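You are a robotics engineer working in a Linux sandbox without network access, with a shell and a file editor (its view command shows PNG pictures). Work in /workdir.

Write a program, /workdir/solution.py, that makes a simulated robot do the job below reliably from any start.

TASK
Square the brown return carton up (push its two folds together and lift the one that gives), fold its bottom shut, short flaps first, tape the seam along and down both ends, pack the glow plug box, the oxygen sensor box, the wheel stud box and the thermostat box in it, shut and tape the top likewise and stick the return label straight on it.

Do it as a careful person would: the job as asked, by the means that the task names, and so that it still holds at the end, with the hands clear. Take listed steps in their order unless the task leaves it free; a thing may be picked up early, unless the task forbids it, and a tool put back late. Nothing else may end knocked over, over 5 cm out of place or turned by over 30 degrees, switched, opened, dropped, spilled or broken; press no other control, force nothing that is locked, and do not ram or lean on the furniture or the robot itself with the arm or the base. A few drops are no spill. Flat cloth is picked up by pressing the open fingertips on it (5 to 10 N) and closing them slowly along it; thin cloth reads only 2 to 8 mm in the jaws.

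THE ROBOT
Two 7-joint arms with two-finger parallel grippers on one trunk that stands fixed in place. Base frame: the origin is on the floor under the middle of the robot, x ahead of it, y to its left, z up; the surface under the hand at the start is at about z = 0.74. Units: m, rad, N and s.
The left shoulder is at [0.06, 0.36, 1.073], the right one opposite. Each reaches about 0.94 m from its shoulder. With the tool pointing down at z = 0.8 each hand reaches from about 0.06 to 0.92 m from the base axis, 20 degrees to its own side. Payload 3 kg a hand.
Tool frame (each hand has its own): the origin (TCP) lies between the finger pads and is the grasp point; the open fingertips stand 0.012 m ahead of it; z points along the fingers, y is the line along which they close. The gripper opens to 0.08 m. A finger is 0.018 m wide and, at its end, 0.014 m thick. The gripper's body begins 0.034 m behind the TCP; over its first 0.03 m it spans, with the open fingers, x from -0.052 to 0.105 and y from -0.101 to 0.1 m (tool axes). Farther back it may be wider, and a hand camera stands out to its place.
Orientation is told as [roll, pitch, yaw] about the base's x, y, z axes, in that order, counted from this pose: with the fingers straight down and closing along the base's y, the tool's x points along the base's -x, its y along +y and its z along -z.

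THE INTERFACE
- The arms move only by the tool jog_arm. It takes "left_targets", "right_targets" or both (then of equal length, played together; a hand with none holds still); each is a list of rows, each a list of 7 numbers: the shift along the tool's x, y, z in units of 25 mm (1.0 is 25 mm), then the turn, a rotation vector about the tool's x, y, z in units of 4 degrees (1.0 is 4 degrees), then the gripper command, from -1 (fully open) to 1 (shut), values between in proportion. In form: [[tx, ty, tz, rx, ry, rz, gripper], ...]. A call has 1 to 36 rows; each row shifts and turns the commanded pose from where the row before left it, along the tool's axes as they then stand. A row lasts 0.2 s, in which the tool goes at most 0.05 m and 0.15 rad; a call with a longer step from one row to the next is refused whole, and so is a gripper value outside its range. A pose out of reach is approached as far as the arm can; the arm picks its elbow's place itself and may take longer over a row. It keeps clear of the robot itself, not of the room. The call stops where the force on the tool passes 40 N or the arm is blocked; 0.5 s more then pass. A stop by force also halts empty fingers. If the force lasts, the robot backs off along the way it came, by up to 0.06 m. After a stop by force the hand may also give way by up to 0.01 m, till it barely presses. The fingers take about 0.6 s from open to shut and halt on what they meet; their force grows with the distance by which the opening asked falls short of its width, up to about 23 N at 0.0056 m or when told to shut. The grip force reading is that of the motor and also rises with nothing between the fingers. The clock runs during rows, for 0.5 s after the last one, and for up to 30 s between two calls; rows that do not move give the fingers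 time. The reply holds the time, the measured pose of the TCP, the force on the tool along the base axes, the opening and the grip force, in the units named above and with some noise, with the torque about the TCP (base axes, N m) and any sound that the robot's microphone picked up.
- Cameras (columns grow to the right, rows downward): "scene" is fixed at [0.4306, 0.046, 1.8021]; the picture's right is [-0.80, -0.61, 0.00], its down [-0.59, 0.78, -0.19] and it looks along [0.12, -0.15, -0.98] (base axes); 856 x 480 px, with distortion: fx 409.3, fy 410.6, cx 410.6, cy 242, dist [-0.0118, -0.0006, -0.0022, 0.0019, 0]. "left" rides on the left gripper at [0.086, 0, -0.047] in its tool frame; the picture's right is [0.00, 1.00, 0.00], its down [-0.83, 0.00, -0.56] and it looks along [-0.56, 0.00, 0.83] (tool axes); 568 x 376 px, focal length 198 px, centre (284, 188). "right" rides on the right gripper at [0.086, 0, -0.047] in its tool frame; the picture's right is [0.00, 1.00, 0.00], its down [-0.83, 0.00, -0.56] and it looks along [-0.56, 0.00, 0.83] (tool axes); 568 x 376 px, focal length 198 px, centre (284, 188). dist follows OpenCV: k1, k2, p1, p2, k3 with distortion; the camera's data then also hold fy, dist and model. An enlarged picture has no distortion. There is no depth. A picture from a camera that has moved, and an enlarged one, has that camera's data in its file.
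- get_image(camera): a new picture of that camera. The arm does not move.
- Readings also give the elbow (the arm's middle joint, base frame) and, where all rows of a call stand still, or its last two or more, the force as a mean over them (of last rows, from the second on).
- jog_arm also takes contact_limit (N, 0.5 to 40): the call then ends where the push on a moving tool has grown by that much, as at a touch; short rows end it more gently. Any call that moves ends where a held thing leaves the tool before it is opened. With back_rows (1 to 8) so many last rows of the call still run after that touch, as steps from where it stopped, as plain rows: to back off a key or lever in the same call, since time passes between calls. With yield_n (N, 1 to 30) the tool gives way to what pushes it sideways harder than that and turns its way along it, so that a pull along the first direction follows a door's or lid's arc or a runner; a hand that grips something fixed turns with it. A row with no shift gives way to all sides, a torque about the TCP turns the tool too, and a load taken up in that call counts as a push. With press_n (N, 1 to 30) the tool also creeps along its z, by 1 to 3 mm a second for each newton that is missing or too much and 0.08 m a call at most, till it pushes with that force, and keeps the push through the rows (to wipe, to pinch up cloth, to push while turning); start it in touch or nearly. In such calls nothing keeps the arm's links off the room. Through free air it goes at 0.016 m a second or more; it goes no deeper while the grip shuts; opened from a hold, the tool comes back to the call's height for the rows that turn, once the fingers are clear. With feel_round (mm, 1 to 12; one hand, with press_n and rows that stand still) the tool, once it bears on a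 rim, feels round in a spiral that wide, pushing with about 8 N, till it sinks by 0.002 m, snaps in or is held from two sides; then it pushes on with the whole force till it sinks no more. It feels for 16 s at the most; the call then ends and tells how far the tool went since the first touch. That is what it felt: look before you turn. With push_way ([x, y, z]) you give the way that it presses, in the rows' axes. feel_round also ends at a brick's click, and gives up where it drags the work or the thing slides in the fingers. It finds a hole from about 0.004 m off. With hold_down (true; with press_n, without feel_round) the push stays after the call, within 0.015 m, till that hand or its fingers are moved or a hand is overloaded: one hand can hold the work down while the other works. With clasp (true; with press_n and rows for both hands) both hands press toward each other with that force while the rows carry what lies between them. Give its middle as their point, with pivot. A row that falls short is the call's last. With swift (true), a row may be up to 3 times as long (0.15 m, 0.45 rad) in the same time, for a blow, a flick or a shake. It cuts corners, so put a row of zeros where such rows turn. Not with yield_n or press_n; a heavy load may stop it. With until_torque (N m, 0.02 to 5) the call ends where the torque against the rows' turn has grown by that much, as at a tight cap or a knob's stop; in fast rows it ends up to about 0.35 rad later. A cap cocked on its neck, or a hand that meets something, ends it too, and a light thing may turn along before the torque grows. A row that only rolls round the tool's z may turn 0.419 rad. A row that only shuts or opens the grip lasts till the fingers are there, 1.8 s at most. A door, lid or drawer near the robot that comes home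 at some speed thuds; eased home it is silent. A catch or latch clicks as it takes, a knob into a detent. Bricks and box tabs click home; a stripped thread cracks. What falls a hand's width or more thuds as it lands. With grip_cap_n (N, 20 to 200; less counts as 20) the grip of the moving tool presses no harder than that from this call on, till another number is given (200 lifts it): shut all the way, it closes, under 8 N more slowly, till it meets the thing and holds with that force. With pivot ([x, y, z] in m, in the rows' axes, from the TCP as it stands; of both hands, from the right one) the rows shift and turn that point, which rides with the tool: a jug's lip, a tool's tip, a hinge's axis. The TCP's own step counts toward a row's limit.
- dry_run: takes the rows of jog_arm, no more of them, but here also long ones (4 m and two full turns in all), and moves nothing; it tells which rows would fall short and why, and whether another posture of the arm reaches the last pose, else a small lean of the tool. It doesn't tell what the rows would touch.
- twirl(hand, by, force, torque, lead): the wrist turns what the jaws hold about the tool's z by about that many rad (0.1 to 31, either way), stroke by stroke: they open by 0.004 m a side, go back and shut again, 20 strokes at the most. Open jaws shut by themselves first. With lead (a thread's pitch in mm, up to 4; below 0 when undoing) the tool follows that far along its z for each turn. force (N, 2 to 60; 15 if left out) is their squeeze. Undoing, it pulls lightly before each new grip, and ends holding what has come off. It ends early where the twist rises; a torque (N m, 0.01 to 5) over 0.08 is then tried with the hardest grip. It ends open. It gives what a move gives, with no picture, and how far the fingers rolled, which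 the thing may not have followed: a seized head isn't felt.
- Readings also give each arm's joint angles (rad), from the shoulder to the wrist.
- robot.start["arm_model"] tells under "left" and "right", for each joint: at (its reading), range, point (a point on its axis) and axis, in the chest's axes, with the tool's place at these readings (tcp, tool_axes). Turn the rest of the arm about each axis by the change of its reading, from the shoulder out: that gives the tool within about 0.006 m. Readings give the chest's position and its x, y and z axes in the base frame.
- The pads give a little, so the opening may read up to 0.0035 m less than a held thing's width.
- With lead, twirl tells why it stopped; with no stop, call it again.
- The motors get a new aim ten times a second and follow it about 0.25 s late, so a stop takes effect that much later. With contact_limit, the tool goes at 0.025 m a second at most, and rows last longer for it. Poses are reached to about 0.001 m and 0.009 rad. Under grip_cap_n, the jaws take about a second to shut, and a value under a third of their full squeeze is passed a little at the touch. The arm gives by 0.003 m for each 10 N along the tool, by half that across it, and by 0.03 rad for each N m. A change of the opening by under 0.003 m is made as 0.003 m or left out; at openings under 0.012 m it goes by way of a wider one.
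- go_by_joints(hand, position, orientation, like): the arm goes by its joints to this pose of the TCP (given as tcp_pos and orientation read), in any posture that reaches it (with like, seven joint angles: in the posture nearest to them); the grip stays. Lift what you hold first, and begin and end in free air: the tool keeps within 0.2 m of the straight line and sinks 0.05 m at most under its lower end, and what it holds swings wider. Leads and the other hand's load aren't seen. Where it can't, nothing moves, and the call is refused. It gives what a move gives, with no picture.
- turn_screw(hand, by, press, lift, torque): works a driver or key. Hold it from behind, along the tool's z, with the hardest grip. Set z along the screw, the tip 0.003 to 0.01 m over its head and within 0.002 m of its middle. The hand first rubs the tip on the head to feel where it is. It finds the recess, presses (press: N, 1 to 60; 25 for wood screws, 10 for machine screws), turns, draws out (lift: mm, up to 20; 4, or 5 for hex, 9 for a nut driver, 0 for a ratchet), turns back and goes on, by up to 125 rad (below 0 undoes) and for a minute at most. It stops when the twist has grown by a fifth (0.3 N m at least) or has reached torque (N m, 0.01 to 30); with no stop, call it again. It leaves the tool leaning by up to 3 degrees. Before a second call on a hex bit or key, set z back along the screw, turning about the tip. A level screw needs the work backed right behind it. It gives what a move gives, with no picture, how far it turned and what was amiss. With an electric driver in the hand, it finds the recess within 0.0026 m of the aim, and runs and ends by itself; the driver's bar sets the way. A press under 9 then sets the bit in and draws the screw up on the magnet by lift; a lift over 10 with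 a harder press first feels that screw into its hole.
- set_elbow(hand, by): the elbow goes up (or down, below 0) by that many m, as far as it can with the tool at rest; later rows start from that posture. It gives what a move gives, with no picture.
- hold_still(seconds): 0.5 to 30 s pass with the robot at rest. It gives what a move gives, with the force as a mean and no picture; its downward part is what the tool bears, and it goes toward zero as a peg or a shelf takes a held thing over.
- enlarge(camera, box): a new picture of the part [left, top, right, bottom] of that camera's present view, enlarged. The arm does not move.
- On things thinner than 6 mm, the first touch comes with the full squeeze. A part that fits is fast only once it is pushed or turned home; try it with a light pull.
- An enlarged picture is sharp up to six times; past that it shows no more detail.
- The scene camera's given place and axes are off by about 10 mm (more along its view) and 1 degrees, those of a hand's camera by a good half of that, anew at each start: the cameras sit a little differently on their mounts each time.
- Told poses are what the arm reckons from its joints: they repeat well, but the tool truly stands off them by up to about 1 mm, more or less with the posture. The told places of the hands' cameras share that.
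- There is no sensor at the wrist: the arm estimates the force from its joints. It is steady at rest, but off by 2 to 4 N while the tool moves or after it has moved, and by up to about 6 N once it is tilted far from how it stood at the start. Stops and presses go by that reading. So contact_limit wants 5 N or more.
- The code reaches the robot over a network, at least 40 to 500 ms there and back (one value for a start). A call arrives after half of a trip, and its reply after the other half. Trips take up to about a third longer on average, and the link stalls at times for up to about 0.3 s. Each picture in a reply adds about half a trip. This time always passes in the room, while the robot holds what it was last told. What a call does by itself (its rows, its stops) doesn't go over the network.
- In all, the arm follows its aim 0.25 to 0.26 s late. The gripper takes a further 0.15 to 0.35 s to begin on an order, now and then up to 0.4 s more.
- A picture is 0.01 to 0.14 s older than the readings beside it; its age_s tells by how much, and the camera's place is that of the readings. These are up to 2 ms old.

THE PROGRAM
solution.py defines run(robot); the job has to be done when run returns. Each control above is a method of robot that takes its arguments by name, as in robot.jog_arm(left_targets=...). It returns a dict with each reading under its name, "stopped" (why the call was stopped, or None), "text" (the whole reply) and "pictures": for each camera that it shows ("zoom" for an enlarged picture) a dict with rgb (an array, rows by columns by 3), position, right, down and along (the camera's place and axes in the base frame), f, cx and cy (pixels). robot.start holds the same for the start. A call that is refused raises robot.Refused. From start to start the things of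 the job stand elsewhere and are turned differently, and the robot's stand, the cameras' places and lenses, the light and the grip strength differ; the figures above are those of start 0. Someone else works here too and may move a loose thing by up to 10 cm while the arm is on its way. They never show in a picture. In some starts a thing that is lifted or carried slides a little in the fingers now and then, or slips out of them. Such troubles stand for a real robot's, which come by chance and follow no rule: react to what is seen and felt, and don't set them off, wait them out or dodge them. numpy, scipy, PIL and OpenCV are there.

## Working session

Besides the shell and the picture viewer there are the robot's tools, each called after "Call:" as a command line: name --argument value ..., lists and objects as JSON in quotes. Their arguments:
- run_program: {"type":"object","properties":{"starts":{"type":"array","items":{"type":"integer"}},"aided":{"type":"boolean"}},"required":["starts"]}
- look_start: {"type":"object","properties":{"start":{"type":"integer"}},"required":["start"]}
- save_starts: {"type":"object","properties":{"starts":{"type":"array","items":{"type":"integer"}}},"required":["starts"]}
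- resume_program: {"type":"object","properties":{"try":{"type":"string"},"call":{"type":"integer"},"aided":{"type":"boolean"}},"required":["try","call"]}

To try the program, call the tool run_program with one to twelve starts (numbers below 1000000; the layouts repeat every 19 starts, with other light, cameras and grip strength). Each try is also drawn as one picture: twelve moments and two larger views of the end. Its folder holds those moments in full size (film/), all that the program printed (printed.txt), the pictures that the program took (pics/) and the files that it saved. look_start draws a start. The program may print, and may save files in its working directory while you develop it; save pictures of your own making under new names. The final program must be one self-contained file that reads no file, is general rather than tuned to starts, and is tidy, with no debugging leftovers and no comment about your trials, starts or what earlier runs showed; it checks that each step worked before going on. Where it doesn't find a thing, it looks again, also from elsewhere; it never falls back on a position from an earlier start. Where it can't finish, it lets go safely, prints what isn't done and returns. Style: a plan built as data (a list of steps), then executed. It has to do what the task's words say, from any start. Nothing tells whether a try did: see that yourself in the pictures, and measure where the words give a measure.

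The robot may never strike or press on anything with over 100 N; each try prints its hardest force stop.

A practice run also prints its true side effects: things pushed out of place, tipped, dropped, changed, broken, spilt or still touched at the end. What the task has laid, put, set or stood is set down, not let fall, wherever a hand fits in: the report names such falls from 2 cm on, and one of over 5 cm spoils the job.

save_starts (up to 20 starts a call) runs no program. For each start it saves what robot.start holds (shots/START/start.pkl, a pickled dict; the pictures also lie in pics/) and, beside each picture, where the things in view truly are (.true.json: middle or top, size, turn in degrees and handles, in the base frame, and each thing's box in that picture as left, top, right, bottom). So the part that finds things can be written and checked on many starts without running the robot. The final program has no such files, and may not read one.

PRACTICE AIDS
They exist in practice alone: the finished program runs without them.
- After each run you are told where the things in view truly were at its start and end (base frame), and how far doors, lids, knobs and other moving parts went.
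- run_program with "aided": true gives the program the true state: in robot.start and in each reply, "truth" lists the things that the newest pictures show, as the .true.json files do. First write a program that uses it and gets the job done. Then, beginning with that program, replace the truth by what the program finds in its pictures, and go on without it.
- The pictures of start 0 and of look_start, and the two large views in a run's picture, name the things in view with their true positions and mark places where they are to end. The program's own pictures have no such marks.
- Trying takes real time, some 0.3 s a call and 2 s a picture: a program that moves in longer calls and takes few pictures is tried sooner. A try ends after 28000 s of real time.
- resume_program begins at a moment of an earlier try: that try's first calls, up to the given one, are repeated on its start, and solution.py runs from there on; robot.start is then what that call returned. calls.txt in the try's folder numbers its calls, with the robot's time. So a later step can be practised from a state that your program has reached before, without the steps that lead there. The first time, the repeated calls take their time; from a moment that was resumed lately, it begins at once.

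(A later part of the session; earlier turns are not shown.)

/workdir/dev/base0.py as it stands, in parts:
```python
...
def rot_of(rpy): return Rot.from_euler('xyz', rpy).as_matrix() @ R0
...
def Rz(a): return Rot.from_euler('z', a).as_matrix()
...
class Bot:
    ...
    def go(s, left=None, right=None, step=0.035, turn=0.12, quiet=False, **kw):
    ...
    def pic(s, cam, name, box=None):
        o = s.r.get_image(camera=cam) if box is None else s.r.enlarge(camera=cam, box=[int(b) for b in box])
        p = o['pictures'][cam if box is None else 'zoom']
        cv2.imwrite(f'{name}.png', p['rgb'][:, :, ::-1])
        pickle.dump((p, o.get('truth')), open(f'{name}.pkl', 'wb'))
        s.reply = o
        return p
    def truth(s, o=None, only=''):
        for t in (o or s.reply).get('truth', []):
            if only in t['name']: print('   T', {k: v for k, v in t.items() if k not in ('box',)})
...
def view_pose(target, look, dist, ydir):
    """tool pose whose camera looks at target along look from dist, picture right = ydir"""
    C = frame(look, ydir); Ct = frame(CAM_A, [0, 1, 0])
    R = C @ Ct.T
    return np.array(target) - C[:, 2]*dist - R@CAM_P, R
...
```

View /workdir/view/a.png

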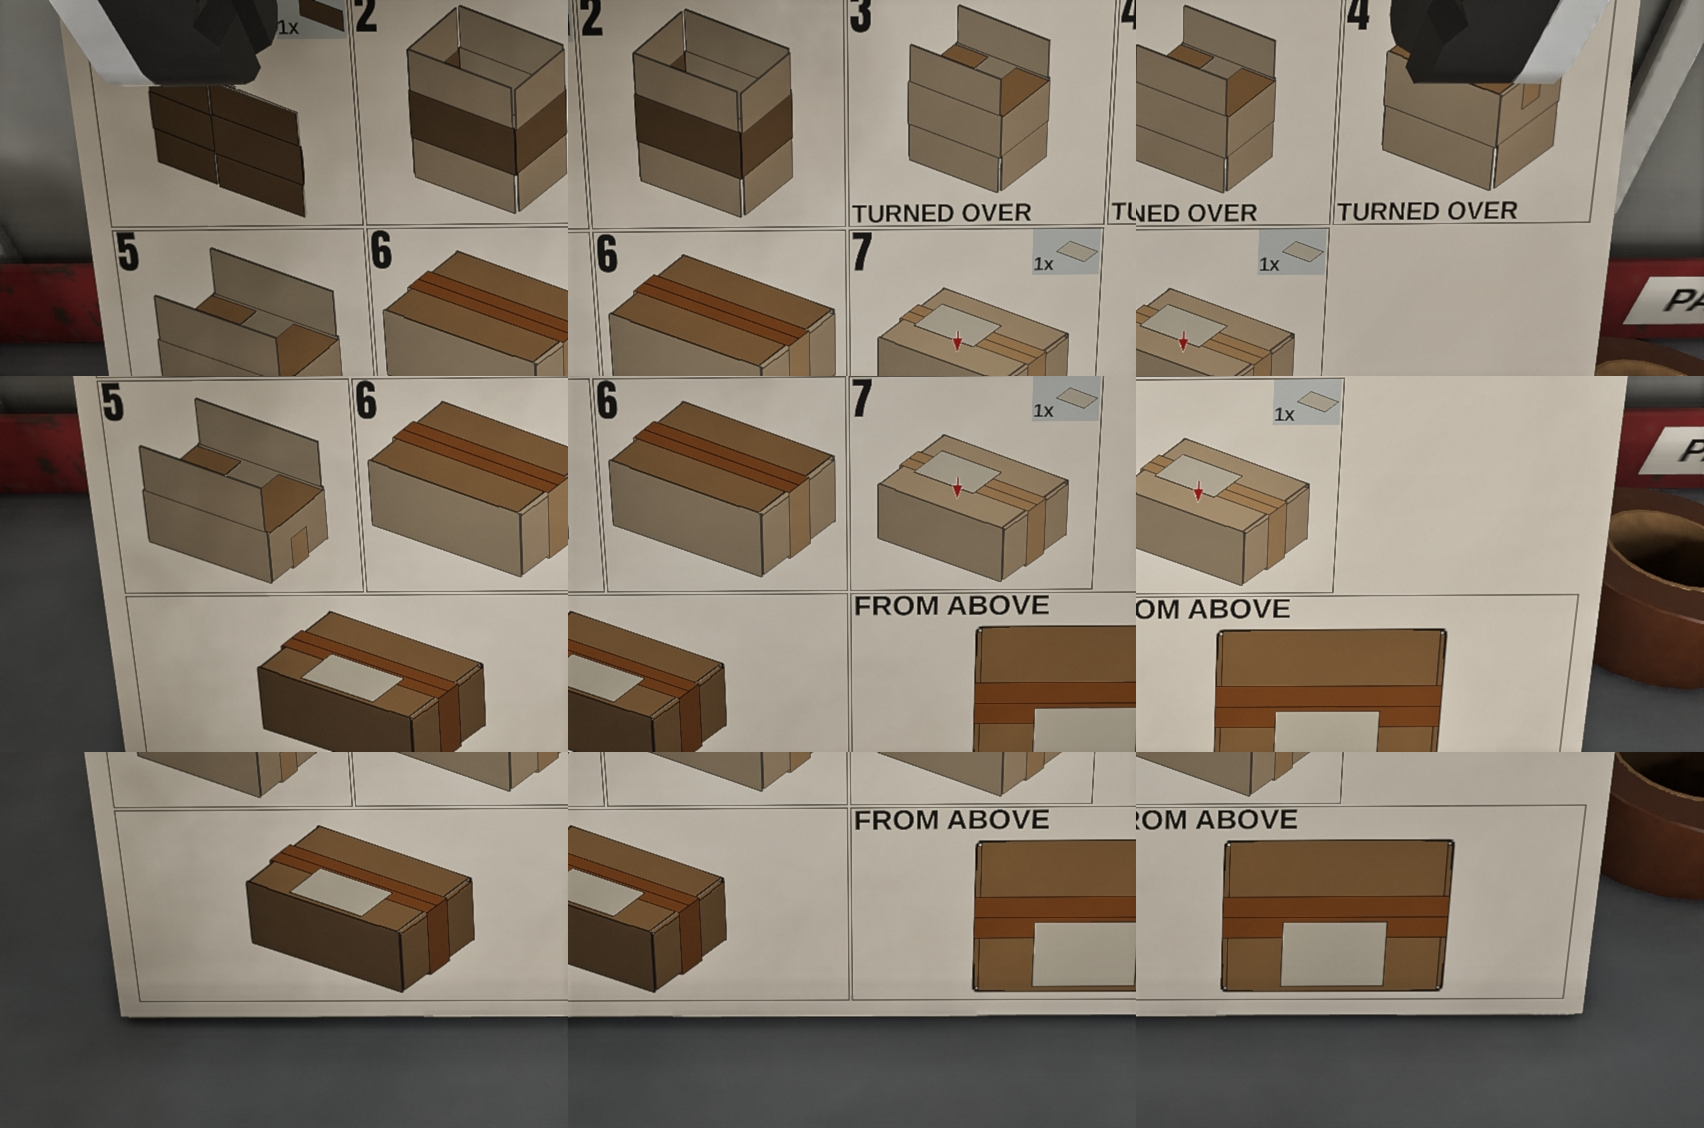

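View /workdir/view/b.png

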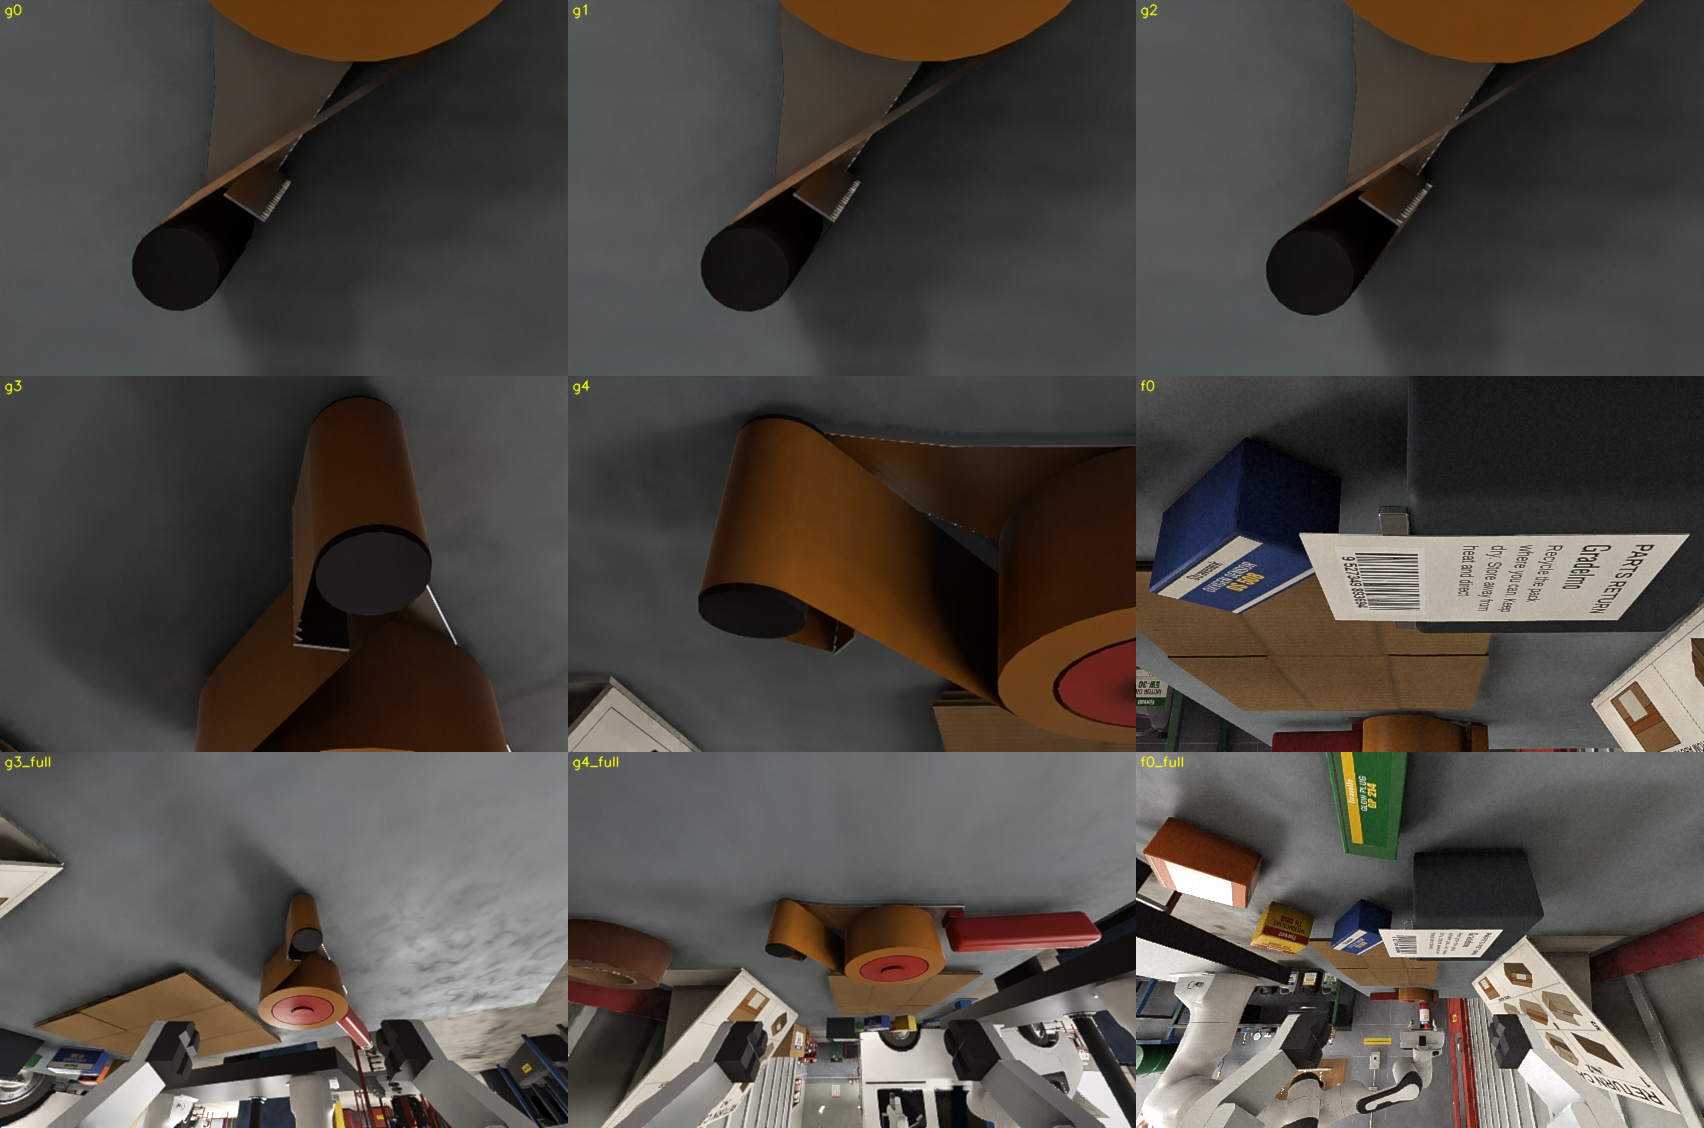

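```bash
cd /workdir/dev; cat >> base0.py <<'EOF'
def state(b, name=None, box=None, cam='scene'):
    if name: b.pic(cam, name, box)
    else: b.reply = b.r.get_image(camera=cam)
    s = []
    for t in b.reply.get('truth', []):
        n = t['name']
        if n == 'brown return carton': s.append(f"root c={t['centre']} yaw={t['yaw']} tilt={t['tilt']}")
        elif n.endswith('inside'): s.append(f"in={t['top']}")
        elif 'now' in t: s.append(''.join(w[0] for w in n.split()[3:])+'='+str(t['now']))
    print('   S', name, ' '.join(sorted(s)))
    return {t['name']: t for t in b.reply.get('truth', [])}
EOF
cat > e1.py <<'EOF'
def run(robot):
    b = Bot(robot)
    P = np.array([0.55, -0.2, 1.0])
    b.go(right=(P, rot_of([0, 0, 0])))
    b.go(left=([0.55, 0.2, 1.0], rot_of([0, 0, -90*D])))
    b.go(left=view_pose(P+[0,0,0.03], [0, -1, 0], 0.35, [1, 0, 0]))
    b.pic('left', 'h0', [134, 48, 434, 248])
    b.go(right=(P, rot_of([0, 0, 90*D])))
    b.pic('left', 'h1', [134, 48, 434, 248])
    b.go(right=(P, rot_of([0, 0, 90*D]), 1))
    b.pic('left', 'h2', [234, 170, 334, 236])
    b.go(right=(P, rot_of([0, 0, 0*D]), 1))
    b.pic('left', 'h3', [204, 130, 364, 236])
    b.pic('left', 'h4')
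    b.go(right=(P, rot_of([0, 0, -90*D]), 1))
    b.pic('left', 'h5', [134, 48, 434, 248])
EOF
cat base0.py e1.py > ../solution.py
```

```text
(no output)
```

Call:
run_program --starts '[0]'

```text
start 0: the program ran to its end; ended at 26 s after 13 calls; force stops 0; side effects: none; picture: runs/004_start0/film.png
truly, at the start (base frame, m): brown return carton middle [0.6, -0.165, 0.742], turned -90.0 degrees; glow plug box middle [0.655, 0.221, 0.754], turned 79.0 degrees; brown return carton inside top [0.555, -0.165, 0.828], turned -90.0 degrees; oxygen sensor box middle [0.597, 0.029, 0.762], turned 47.0 degrees; wheel stud box middle [0.492, 0.152, 0.76], turned 50.0 degrees; thermostat box middle [0.486, 0.035, 0.765], turned 131.0 degrees; return label middle [0.705, 0.095, 0.815], turned -90.0 degrees; brown return carton back wall middle [0.6, -0.335, 0.752], turned to 178.0 degrees (shut 90.0, open 0.0); brown return carton back bottom flap middle [0.506, -0.335, 0.752], turned to 0.0 degrees (shut 90.0, open 0.0); brown return carton back top flap middle [0.694, -0.335, 0.752], turned to 0.0 degrees (shut 90.0, open 0.0); brown return carton front bottom flap middle [0.506, -0.165, 0.742], turned to 0.0 degrees (shut 90.0, open 0.0); label feeder middle [0.731, 0.095, 0.777], turned -90.0 degrees; brown return carton left wall middle [0.6, -0.13, 0.749], turned to 2.0 degrees (shut 90.0, open 0.0); red tape gun middle [0.613, -0.588, 0.769], turned 5.0 degrees; brown return carton left bottom flap middle [0.51, -0.13, 0.749], turned to 0.0 degrees (shut 90.0, open 0.0); brown return carton front top flap middle [0.694, -0.165, 0.742], turned to 0.0 degrees (shut 90.0, open 0.0)
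truly, at the end (base frame, m): brown return carton inside top [0.555, -0.165, 0.828], turned -90.0 degrees; oxygen sensor box middle [0.597, 0.029, 0.762], turned 47.0 degrees; wheel stud box middle [0.492, 0.152, 0.76], turned 50.0 degrees; thermostat box middle [0.486, 0.035, 0.765], turned 131.0 degrees; return label middle [0.705, 0.095, 0.815], turned -90.0 degrees; brown return carton left bottom flap middle [0.51, -0.13, 0.749], turned to 0.0 degrees (shut 90.0, open 0.0); brown return carton front bottom flap middle [0.506, -0.165, 0.742], turned to 0.0 degrees (shut 90.0, open 0.0); brown return carton left wall middle [0.6, -0.13, 0.749], turned to 2.0 degrees (shut 90.0, open 0.0); brown return carton back bottom flap middle [0.506, -0.335, 0.752], turned to 0.0 degrees (shut 90.0, open 0.0); brown return carton back wall middle [0.6, -0.335, 0.752], turned to 178.0 degrees (shut 90.0, open 0.0); brown return carton left top flap middle [0.69, -0.13, 0.749], turned to 0.0 degrees (shut 90.0, open 0.0); brown return carton front top flap middle [0.694, -0.165, 0.742], turned to 0.0 degrees (shut 90.0, open 0.0); brown return carton back top flap middle [0.694, -0.335, 0.752], turned to 0.0 degrees (shut 90.0, open 0.0); label feeder middle [0.731, 0.095, 0.777], turned -90.0 degrees
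truly, parts that move: brown return carton back wall turns from 90 (shut) to 0 (open) degrees: 178 at the start, 178 to 178 on the way, 178 at the end; brown return carton back bottom flap turns from 90 (shut) to 0 (open) degrees: 0 at the start, 0 to 0 on the way, 0 at the end; brown return carton back top flap turns from 90 (shut) to 0 (open) degrees: 0 at the start, 0 to 0 on the way, 0 at the end; brown return carton front bottom flap turns from 90 (shut) to 0 (open) degrees: 0 at the start, 0 to 0 on the way, 0 at the end; brown return carton left wall turns from 90 (shut) to 0 (open) degrees: 2 at the start, 2 to 2 on the way, 2 at the end; brown return carton left bottom flap turns from 90 (shut) to 0 (open) degrees: 0 at the start, 0 to 0 on the way, 0 at the end; brown return carton front top flap turns from 90 (shut) to 0 (open) degrees: 0 at the start, 0 to 0 on the way, 0 at the end; brown return carton left top flap turns from 90 (shut) to 0 (open) degrees: 0 at the start, 0 to 0 on the way, 0 at the end
t=1.7 r p=[0.5496, -0.1999, 1.0005] o=[-0.1, 0.0, -0.1] F=[-0.8, -0.2, 2.5] T=[0.01, -0.08, -0.01] gap=0.08 gf=0.1 q=[0.16, -0.01, 0.16, 2.27, -0.0, 0.88, 0.32] 
    right joints allow a turn about the tool's z of: [1.745, -3.84]
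t=5.5 l p=[0.5502, 0.2005, 1.0001] o=[0.0, -0.1, -90.2] F=[-1.8, 0.6, 0.2] T=[-0.06, -0.4, 0.19] gap=0.08 gf=0.0 q=[0.27, -0.01, 0.04, 2.28, 0.0, 0.87, -1.26] 
    left joints allow a turn about the tool's z of: [2.269, -3.316]
t=8.3 l p=[0.5501, 0.0618, 1.0739] o=[0.0, -55.6, -90.0] F=[2.5, 0.9, 0.3] T=[0.34, 0.21, -0.15] gap=0.08 gf=0.1 q=[0.31, -0.0, 0.04, 2.23, 1.23, 0.97, -2.01] 
    left joints allow a turn about the tool's z of: [1.571, -4.014]
t=12.8 r p=[0.5503, -0.1998, 1.0009] o=[0.1, 0.1, 90.0] F=[-0.8, -0.7, 2.4] T=[0.11, -0.08, -0.04] gap=0.08 gf=0.0 q=[0.17, -0.01, 0.15, 2.27, 0.0, 0.88, -1.25] 
    right joints allow a turn about the tool's z of: [3.316, -2.269]
t=15.2 r p=[0.5496, -0.2001, 0.9993] o=[-0.2, -0.1, 90.1] F=[-0.6, -1.1, 1.9] T=[0.21, -0.05, 0.04] gap=0.0 gf=17.6 q=[0.17, -0.01, 0.15, 2.28, 0.0, 0.87, -1.26] 
    right joints allow a turn about the tool's z of: [3.316, -2.269]
t=19.6 r p=[0.5501, -0.2003, 0.9994] o=[0.1, 0.2, -0.1] F=[-2.4, 0.7, 1.7] T=[-0.33, -0.27, 0.01] gap=0.0 gf=17.7 q=[0.16, -0.01, 0.16, 2.27, 0.0, 0.88, 0.31] 
    right joints allow a turn about the tool's z of: [1.745, -3.84]
t=24.7 r p=[0.5502, -0.2007, 0.9991] o=[0.1, 0.0, -90.1] F=[-0.6, -0.6, 2.1] T=[0.02, -0.01, -0.05] gap=0.0 gf=17.9 q=[0.15, -0.01, 0.16, 2.28, 0.0, 0.87, 1.89] 
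    right joints allow a turn about the tool's z of: [0.175, -5.411]
```

```bash
cd /workdir/runs/004_start0; python3 -c "
import cv2,numpy as np
ims=[cv2.rotate(cv2.imread(f'h{k}.png'),cv2.ROTATE_180) for k in range(6)]
cv2.imwrite('../../view/a.png',np.vstack([np.hstack(ims[:3]),np.hstack(ims[3:])]))
"
```

```text
(no output)
```

View /workdir/view/a.png

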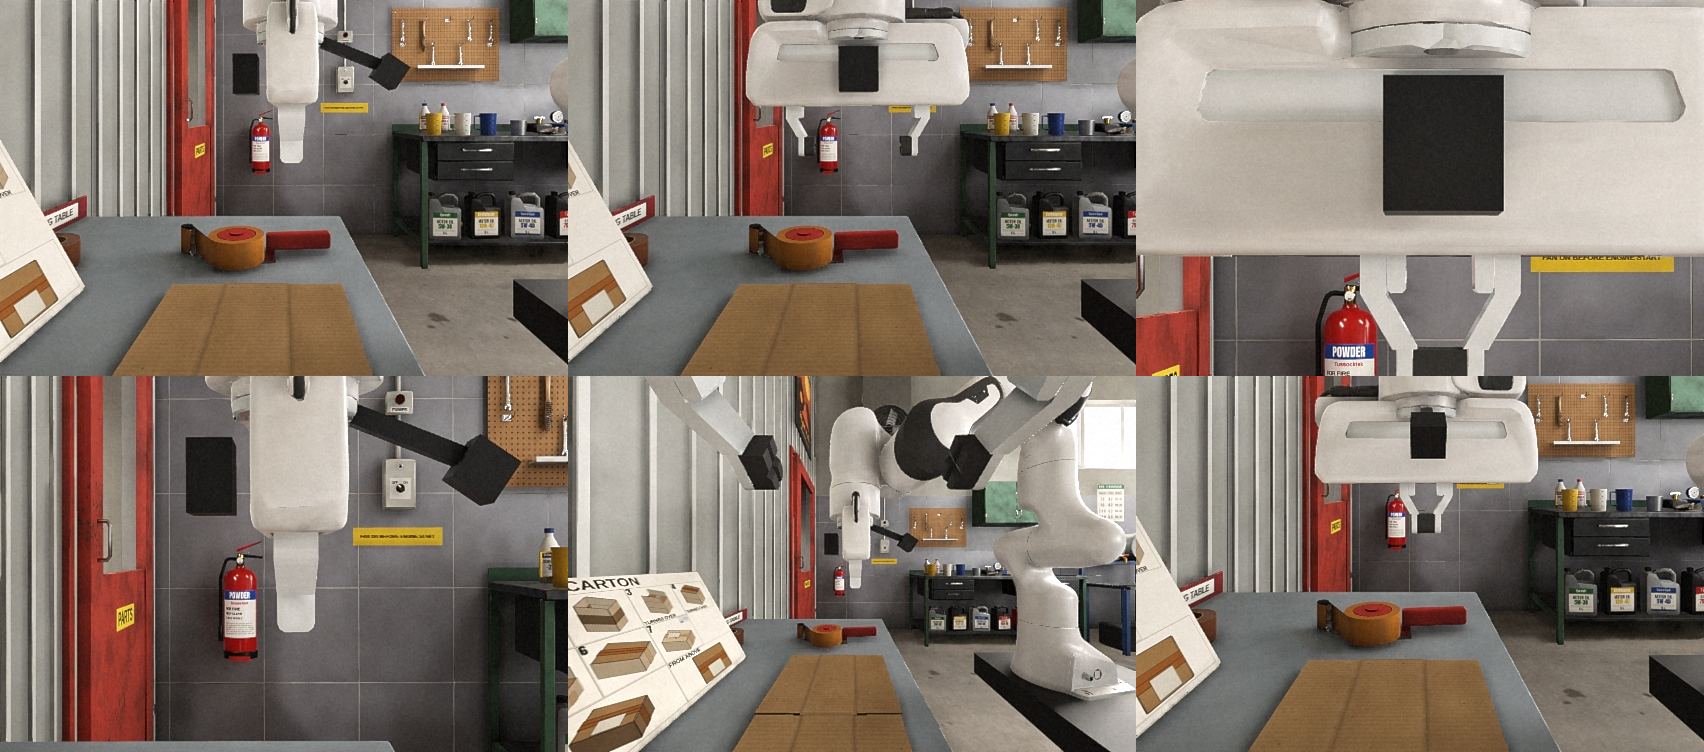

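```bash
cd /workdir/dev; cat >> base0.py <<'EOF'
class Fr:
    """planar frame: origin o (z=table), x axis at angle a"""
    def __init__(s, o, a): s.o = np.array([o[0], o[1], 0.74]); s.a = a; s.R = Rz(a)
    def p(s, x, y, z): return s.o + s.R @ np.array([x, y, z])
    def r(s, roll=0, pitch=0, yaw=0): return s.R @ rot_of(np.array([roll, pitch, yaw])*D)
    def tip(s, x, y, z, R, g=None): return (s.p(x, y, z) - R[:, 2]*0.012, R, g)
def things(o): return {t['name']: t for t in o['truth']}
EOF
cat > e1.py <<'EOF'
def run(robot):
    b = Bot(robot)
    T = things(robot.start)
    c = T['brown return carton']
    F = Fr(c['centre'], (c['yaw']+90)*D)
    # left fold at y=+0.12, right fold at y=-0.29
    RL = F.r(0, -45, -90); RR = F.r(0, 0, 90)
    b.go(left=F.tip(0, 0.16, 0.2, RL, 1), right=F.tip(0, -0.32, 0.2, RR, 1))
    state(b, 's0')
    b.truth(only='gun')
    b.go(left=F.tip(0, 0.15, 0.03, RL), right=F.tip(0, -0.315, 0.03, RR))
    b.go(left=F.tip(0, 0.14, 0.009, RL), right=F.tip(0, -0.315, 0.003, RR), step=0.01)
    b.pic('left', 'l0'); b.pic('right', 'r0')
    for k in range(6):
        b.go(left=F.tip(0, 0.14-0.002*k, 0.009, RL), right=F.tip(0, -0.306+0.002*k, 0.003, RR), step=0.002)
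        state(b)
    for th in (5, 10, 15, 20, 30, 45, 60, 75, 90):
        t = th*D
        b.go(right=F.tip(0, -0.12-0.17*np.cos(t)-0.006, 0.17*np.sin(t)-0.012+0.004, RR), step=0.008)
        state(b, f's{th}')
    b.pic('left', 'l1'); b.pic('right', 'r1')
    b.go(right=F.tip(0, -0.3, 0.25, RR), step=0.008)
    state(b, 'e0')
    robot.hold_still(seconds=5)
    state(b, 'e1')
EOF
cat base0.py e1.py > ../solution.py
```

```text
(no output)
```

Call:
run_program --starts '[12]' --aided true

```text
start 12: the program ran to its end; ended at 44 s after 42 calls; force stops 2, the hardest at 46 N; side effects: none; picture: runs/005_start12/film.png
truly, at the start (base frame, m): brown return carton middle [0.596, -0.26, 0.742], turned -98.0 degrees; glow plug box middle [0.579, 0.056, 0.754], turned -21.0 degrees; brown return carton inside top [0.552, -0.253, 0.828], turned -98.0 degrees; oxygen sensor box middle [0.533, 0.187, 0.762], turned 28.0 degrees; wheel stud box middle [0.679, -0.04, 0.76], turned 98.0 degrees; thermostat box middle [0.667, 0.234, 0.765], turned -20.0 degrees; return label middle [0.792, 0.004, 0.815], turned -116.0 degrees; brown return carton left wall middle [0.601, -0.225, 0.749], turned to 2.0 degrees (shut 90.0, open 0.0); brown return carton left bottom flap middle [0.512, -0.212, 0.749], turned to 0.0 degrees (shut 90.0, open 0.0); brown return carton front bottom flap middle [0.503, -0.246, 0.742], turned to 0.0 degrees (shut 90.0, open 0.0); brown return carton back wall middle [0.571, -0.428, 0.752], turned to 178.0 degrees (shut 90.0, open 0.0); brown return carton back bottom flap middle [0.479, -0.414, 0.752], turned to 0.0 degrees (shut 90.0, open 0.0); brown return carton left top flap middle [0.69, -0.238, 0.749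], turned to 0.0 degrees (shut 90.0, open 0.0); brown return carton front top flap middle [0.689, -0.274, 0.742], turned to 0.0 degrees (shut 90.0, open 0.0); brown return carton back top flap middle [0.664, -0.442, 0.752], turned to 0.0 degrees (shut 90.0, open 0.0); label feeder middle [0.815, -0.007, 0.777], turned -116.0 degrees
truly, at the end (base frame, m): brown return carton middle [0.596, -0.256, 0.742], turned -98.0 degrees; brown return carton inside top [0.552, -0.249, 0.828], turned -98.0 degrees; wheel stud box middle [0.679, -0.04, 0.76], turned 98.0 degrees; thermostat box middle [0.667, 0.234, 0.765], turned -20.0 degrees; return label middle [0.792, 0.004, 0.815], turned -116.0 degrees; brown return carton left wall middle [0.601, -0.221, 0.749], turned to 2.0 degrees (shut 90.0, open 0.0); brown return carton left top flap middle [0.69, -0.234, 0.749], turned to 0.0 degrees (shut 90.0, open 0.0); brown return carton left bottom flap middle [0.512, -0.208, 0.749], turned to 0.0 degrees (shut 90.0, open 0.0); brown return carton front top flap middle [0.689, -0.269, 0.742], turned to 0.0 degrees (shut 90.0, open 0.0); brown return carton front bottom flap middle [0.503, -0.243, 0.742], turned to 0.0 degrees (shut 90.0, open 0.0); label feeder middle [0.815, -0.007, 0.777], turned -116.0 degrees; brown return carton right wall middle [0.567, -0.459, 0.745], turned to 2.0 degrees (shut 90.0, open 0.0); brown return carton back wall middle [0.572, -0.424, 0.752], turned to 178.0 degrees (shut 90.0, open 0.0); brown return carton right top flap middle [0.657, -0.471, 0.745], turned to -0.0 degrees (shut 90.0, open 0.0); brown return carton right bottom flap middle [0.478, -0.446, 0.745], turned to -0.0 degrees (shut 90.0, open 0.0); brown return carton back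 top flap middle [0.665, -0.437, 0.752], turned to 0.0 degrees (shut 90.0, open 0.0)
truly, parts that move: brown return carton left wall turns from 90 (shut) to 0 (open) degrees: 2 at the start, 2 to 2 on the way, 2 at the end; brown return carton left bottom flap turns from 90 (shut) to 0 (open) degrees: 0 at the start, 0 to 0 on the way, 0 at the end; brown return carton front bottom flap turns from 90 (shut) to 0 (open) degrees: 0 at the start, 0 to 0 on the way, 0 at the end; brown return carton back wall turns from 90 (shut) to 0 (open) degrees: 178 at the start, 178 to 178 on the way, 178 at the end; brown return carton back bottom flap turns from 90 (shut) to 0 (open) degrees: 0 at the start, 0 to 0 on the way, 0 at the end; brown return carton left top flap turns from 90 (shut) to 0 (open) degrees: 0 at the start, 0 to 0 on the way, 0 at the end; brown return carton front top flap turns from 90 (shut) to 0 (open) degrees: 0 at the start, 0 to 0 on the way, 0 at the end; brown return carton back top flap turns from 90 (shut) to 0 (open) degrees: 0 at the start, 0 to 0 on the way, 0 at the end
 s30 bbf=0.0 btf=0.0 bw=178.0 fbf=0.0 ftf=0.0 in=[0.552, -0.249, 0.828] lbf=0.0 ltf=0.0 lw=2.0 rbf=-0.0 root c=[0.596, -0.256, 0.742] yaw=-98.0 tilt=0 rtf=-0.0 rw=2.0
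t=26.5 r p=[0.5615, -0.5042, 0.8646] o=[-0.2, -0.3, 82.0] F=[-1.8, -0.9, -0.9] T=[0.14, -0.12, 0.06] gap=0.0 gf=16.5 q=[-0.11, 0.27, -0.17, 2.33, 0.09, 0.55, -1.78] 
    right joints allow a turn about the tool's z of: [4.538, -2.618] | stops so far: 2, the hardest at 46 N
   S s45 bbf=0.0 btf=0.0 bw=178.0 fbf=0.0 ftf=0.0 in=[0.552, -0.249, 0.828] lbf=0.0 ltf=0.0 lw=2.0 rbf=-0.0 root c=[0.596, -0.256, 0.742] yaw=-98.0 tilt=0 rtf=-0.0 rw=2.0
t=28.6 r p=[0.5663, -0.4683, 0.8914] o=[0.2, 0.1, 81.9] F=[-2.2, -0.1, -0.3] T=[0.14, -0.3, -0.01] gap=0.0 gf=16.2 q=[-0.05, 0.2, -0.16, 2.33, 0.05, 0.61, -1.68] 
    right joints allow a turn about the tool's z of: [4.363, -2.094] | stops so far: 2, the hardest at 46 N
   S s60 bbf=0.0 btf=0.0 bw=178.0 fbf=0.0 ftf=0.0 in=[0.552, -0.249, 0.828] lbf=0.0 ltf=0.0 lw=2.0 rbf=-0.0 root c=[0.596, -0.256, 0.742] yaw=-98.0 tilt=0 rtf=-0.0 rw=2.0
t=30.6 r p=[0.5726, -0.4285, 0.908] o=[-0.2, -0.2, 81.9] F=[-0.7, 1.8, -1.2] T=[-0.23, -0.08, 0.15] gap=0.0 gf=16.4 q=[-0.01, 0.16, -0.13, 2.34, 0.04, 0.64, -1.59] 
    right joints allow a turn about the tool's z of: [4.363, -2.094] | stops so far: 2, the hardest at 46 N
   S s75 bbf=0.0 btf=0.0 bw=178.0 fbf=0.0 ftf=0.0 in=[0.552, -0.249, 0.828] lbf=0.0 ltf=0.0 lw=2.0 rbf=-0.0 root c=[0.596, -0.256, 0.742] yaw=-98.0 tilt=0 rtf=-0.0 rw=2.0
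t=32.5 r p=[0.5783, -0.3848, 0.9142] o=[0.0, 0.1, 82.2] F=[-2.2, -0.2, -0.7] T=[0.01, -0.12, 0.16] gap=0.0 gf=16.4 q=[0.04, 0.16, -0.09, 2.33, 0.02, 0.66, -1.5] 
    right joints allow a turn about the tool's z of: [3.665, -2.094] | stops so far: 2, the hardest at 46 N
   S s90 bbf=0.0 btf=0.0 bw=178.0 fbf=0.0 ftf=0.0 in=[0.552, -0.249, 0.828] lbf=0.0 ltf=0.0 lw=2.0 rbf=-0.0 root c=[0.596, -0.256, 0.742] yaw=-98.0 tilt=0 rtf=-0.0 rw=2.0
t=38.5 r p=[0.5539, -0.5581, 1.0022] o=[0.0, 0.0, 82.2] F=[-0.9, -0.2, -1.2] T=[-0.14, 0.02, 0.19] gap=0.0 gf=16.9 q=[-0.14, 0.04, -0.24, 2.22, 0.01, 0.89, -1.83] 
    right joints allow a turn about the tool's z of: [3.84, -1.745] | stops so far: 2, the hardest at 46 N
   S e0 bbf=0.0 btf=0.0 bw=178.0 fbf=0.0 ftf=0.0 in=[0.552, -0.249, 0.828] lbf=0.0 ltf=0.0 lw=2.0 root c=[0.596, -0.256, 0.742] yaw=-98.0 tilt=0
   S e1 bbf=0.0 btf=0.0 bw=178.0 fbf=0.0 ftf=0.0 in=[0.552, -0.249, 0.828] lbf=0.0 ltf=0.0 lw=2.0 root c=[0.596, -0.256, 0.742] yaw=-98.0 tilt=0
```

```bash
cd /workdir/runs/005_start12; grep -v "joints allow" printed.txt | sed 's/ q=.*//; s/ T=\[[^]]*\]//' | cut -c1-220
```

```text
t=3.8 l p=[0.6189, -0.0928, 0.9491] o=[0.2, -44.9, -98.1] F=[0.4, 0.5, -0.3] gap=0.0 gf=17.5
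t=3.8 r p=[0.5503, -0.5768, 0.9522] o=[0.2, -0.1, 82.0] F=[-2.2, 0.2, -0.9] gap=0.0 gf=16.6
   S s0 bbf=0.0 btf=0.0 bw=178.0 fbf=0.0 ftf=0.0 in=[0.552, -0.253, 0.828] lbf=0.0 ltf=0.0 lw=2.0 root c=[0.596, -0.26, 0.742] yaw=-98.0 tilt=0
t=5.5 l p=[0.6181, -0.1035, 0.778] o=[-0.1, -45.0, -98.0] F=[-0.3, -2.2, -0.2] gap=0.0 gf=17.3
t=5.5 r p=[0.5529, -0.5729, 0.7819] o=[0.2, 0.1, 81.9] F=[0.6, 1.2, 0.1] gap=0.0 gf=16.2
t=6.7 l p=[0.6195, -0.1089, 0.7664] o=[-0.1, -41.8, -97.0] F=[-3.5, 7.4, 18.3] gap=0.0 gf=17.0
t=6.7 r p=[0.5513, -0.5713, 0.7551] o=[-0.1, -0.3, 81.9] F=[-2.4, -1.2, 0.0] gap=0.0 gf=16.0
t=9.5 l p=[0.6207, -0.1094, 0.7667] o=[0.0, -42.1, -96.7] F=[-6.3, 13.3, 32.7] gap=0.0 gf=17.3
t=9.5 r p=[0.5548, -0.5631, 0.7551] o=[-0.1, 0.5, 81.9] F=[-0.9, -0.3, -0.7] gap=0.0 gf=16.3
   S None bbf=0.0 btf=0.0 bw=178.0 fbf=0.0 ftf=0.0 in=[0.552, -0.253, 0.828] lbf=0.0 ltf=0.0 lw=2.0 rbf=-0.0 root c=[0.596, -0.26, 0.742] yaw=-98.0 tilt=0 rtf=-0.0 rw=2.0
t=10.8 l p=[0.6228, -0.1071, 0.7659] o=[0.3, -40.7, -96.3] F=[1.0, -1.0, -1.4] gap=0.0 gf=0.0
t=10.8 r p=[0.5556, -0.5621, 0.7534] o=[-0.1, 0.5, 82.0] F=[-0.1, 0.8, -0.3] gap=0.0 gf=16.1
   S None bbf=0.0 btf=0.0 bw=178.0 fbf=0.0 ftf=0.0 in=[0.552, -0.253, 0.828] lbf=0.0 ltf=0.0 lw=2.0 rbf=-0.0 root c=[0.596, -0.26, 0.742] yaw=-98.0 tilt=0 rtf=-0.0 rw=2.0
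t=13.1 l p=[0.6191, -0.1136, 0.7679] o=[0.0, -42.7, -97.6] F=[-0.1, 11.5, 18.0] gap=0.0 gf=0.0
t=13.1 r p=[0.5525, -0.5608, 0.756] o=[0.2, 0.1, 81.9] F=[-0.9, 0.1, -1.0] gap=0.0 gf=16.1
   S None bbf=0.0 btf=0.0 bw=178.0 fbf=0.0 ftf=0.0 in=[0.552, -0.253, 0.828] lbf=0.0 ltf=0.0 lw=2.0 rbf=-0.0 root c=[0.596, -0.26, 0.742] yaw=-98.0 tilt=0 rtf=-0.0 rw=2.0
t=15.2 l p=[0.6198, -0.1147, 0.7671] o=[0.6, -42.2, -97.6] F=[-3.0, 17.8, 32.3] gap=0.0 gf=0.1
t=15.2 r p=[0.5539, -0.5562, 0.7553] o=[-0.3, -0.2, 81.9] F=[-1.8, -0.9, -0.6] gap=0.0 gf=16.0
   S None bbf=0.0 btf=0.0 bw=178.0 fbf=0.0 ftf=0.0 in=[0.552, -0.253, 0.828] lbf=0.0 ltf=0.0 lw=2.0 rbf=-0.0 root c=[0.596, -0.26, 0.742] yaw=-98.0 tilt=0 rtf=-0.0 rw=2.0
t=16.3 l p=[0.6212, -0.1136, 0.7665] o=[0.3, -40.8, -97.1] F=[0.2, -1.0, -0.3] gap=0.0 gf=0.0
t=16.3 r p=[0.5553, -0.5552, 0.7544] o=[-0.2, -0.2, 82.0] F=[-0.5, -0.4, -1.6] gap=0.0 gf=16.0
   S None bbf=0.0 btf=0.0 bw=178.0 ftf=0.0 in=[0.552, -0.252, 0.828] lbf=0.0 ltf=0.0 lw=2.0 rbf=-0.0 root c=[0.596, -0.258, 0.742] yaw=-98.0 tilt=0 rtf=-0.0 rw=2.0
t=18.6 l p=[0.6193, -0.1188, 0.7682] o=[0.4, -42.9, -97.6] F=[-0.3, 9.5, 19.3] gap=0.0 gf=0.0
t=18.6 r p=[0.5537, -0.5545, 0.7561] o=[0.1, 0.1, 81.9] F=[-0.6, -1.2, -1.2] gap=0.0 gf=15.9
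   S None bbf=0.0 btf=0.0 bw=178.0 fbf=0.0 ftf=0.0 in=[0.552, -0.252, 0.828] lbf=0.0 ltf=0.0 lw=2.0 rbf=-0.0 root c=[0.596, -0.258, 0.742] yaw=-98.0 tilt=0 rtf=-0.0 rw=2.0
t=19.6 r p=[0.5548, -0.5524, 0.7585] o=[0.1, 0.1, 81.9] F=[-2.9, 1.0, -0.7] gap=0.0 gf=16.3
   S s5 bbf=0.0 btf=0.0 bw=178.0 fbf=0.0 ftf=0.0 in=[0.552, -0.25, 0.828] lbf=0.0 ltf=0.0 lw=2.0 rbf=-0.0 root c=[0.596, -0.256, 0.742] yaw=-98.0 tilt=0 rtf=-0.0 rw=2.0
t=20.7 r p=[0.5548, -0.5506, 0.7731] o=[-0.3, -0.2, 81.9] F=[-1.4, -0.6, -1.3] gap=0.0 gf=16.5
   S s10 bbf=0.0 btf=0.0 bw=178.0 fbf=0.0 ftf=0.0 in=[0.552, -0.249, 0.828] lbf=0.0 ltf=0.0 lw=2.0 rbf=-0.0 root c=[0.596, -0.256, 0.742] yaw=-98.0 tilt=0 rtf=-0.0 rw=2.0
t=21.9 r p=[0.5556, -0.5475, 0.7881] o=[0.1, 0.1, 82.4] F=[-1.0, 0.9, -0.5] gap=0.0 gf=16.2
   S s15 bbf=0.0 btf=0.0 bw=178.0 fbf=0.0 ftf=0.0 in=[0.552, -0.249, 0.828] lbf=0.0 ltf=0.0 lw=2.0 rbf=-0.0 root c=[0.596, -0.256, 0.742] yaw=-98.0 tilt=0 rtf=-0.0 rw=2.0
t=23.0 r p=[0.5563, -0.5425, 0.8019] o=[0.0, 0.1, 81.9] F=[-2.5, -0.5, -0.3] gap=0.0 gf=16.4
   S s20 bbf=0.0 btf=0.0 bw=178.0 fbf=0.0 ftf=0.0 in=[0.552, -0.249, 0.828] lbf=0.0 ltf=0.0 lw=2.0 rbf=-0.0 root c=[0.596, -0.256, 0.742] yaw=-98.0 tilt=0 rtf=-0.0 rw=2.0
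t=24.5 r p=[0.5585, -0.5314, 0.8295] o=[0.0, 0.1, 81.9] F=[-0.8, 0.1, -0.5] gap=0.0 gf=16.9
   S s30 bbf=0.0 btf=0.0 bw=178.0 fbf=0.0 ftf=0.0 in=[0.552, -0.249, 0.828] lbf=0.0 ltf=0.0 lw=2.0 rbf=-0.0 root c=[0.596, -0.256, 0.742] yaw=-98.0 tilt=0 rtf=-0.0 rw=2.0
t=26.5 r p=[0.5615, -0.5042, 0.8646] o=[-0.2, -0.3, 82.0] F=[-1.8, -0.9, -0.9] gap=0.0 gf=16.5
   S s45 bbf=0.0 btf=0.0 bw=178.0 fbf=0.0 ftf=0.0 in=[0.552, -0.249, 0.828] lbf=0.0 ltf=0.0 lw=2.0 rbf=-0.0 root c=[0.596, -0.256, 0.742] yaw=-98.0 tilt=0 rtf=-0.0 rw=2.0
t=28.6 r p=[0.5663, -0.4683, 0.8914] o=[0.2, 0.1, 81.9] F=[-2.2, -0.1, -0.3] gap=0.0 gf=16.2
   S s60 bbf=0.0 btf=0.0 bw=178.0 fbf=0.0 ftf=0.0 in=[0.552, -0.249, 0.828] lbf=0.0 ltf=0.0 lw=2.0 rbf=-0.0 root c=[0.596, -0.256, 0.742] yaw=-98.0 tilt=0 rtf=-0.0 rw=2.0
t=30.6 r p=[0.5726, -0.4285, 0.908] o=[-0.2, -0.2, 81.9] F=[-0.7, 1.8, -1.2] gap=0.0 gf=16.4
   S s75 bbf=0.0 btf=0.0 bw=178.0 fbf=0.0 ftf=0.0 in=[0.552, -0.249, 0.828] lbf=0.0 ltf=0.0 lw=2.0 rbf=-0.0 root c=[0.596, -0.256, 0.742] yaw=-98.0 tilt=0 rtf=-0.0 rw=2.0
t=32.5 r p=[0.5783, -0.3848, 0.9142] o=[0.0, 0.1, 82.2] F=[-2.2, -0.2, -0.7] gap=0.0 gf=16.4
   S s90 bbf=0.0 btf=0.0 bw=178.0 fbf=0.0 ftf=0.0 in=[0.552, -0.249, 0.828] lbf=0.0 ltf=0.0 lw=2.0 rbf=-0.0 root c=[0.596, -0.256, 0.742] yaw=-98.0 tilt=0 rtf=-0.0 rw=2.0
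t=38.5 r p=[0.5539, -0.5581, 1.0022] o=[0.0, 0.0, 82.2] F=[-0.9, -0.2, -1.2] gap=0.0 gf=16.9
   S e0 bbf=0.0 btf=0.0 bw=178.0 fbf=0.0 ftf=0.0 in=[0.552, -0.249, 0.828] lbf=0.0 ltf=0.0 lw=2.0 root c=[0.596, -0.256, 0.742] yaw=-98.0 tilt=0
   S e1 bbf=0.0 btf=0.0 bw=178.0 fbf=0.0 ftf=0.0 in=[0.552, -0.249, 0.828] lbf=0.0 ltf=0.0 lw=2.0 root c=[0.596, -0.256, 0.742] yaw=-98.0 tilt=0
```

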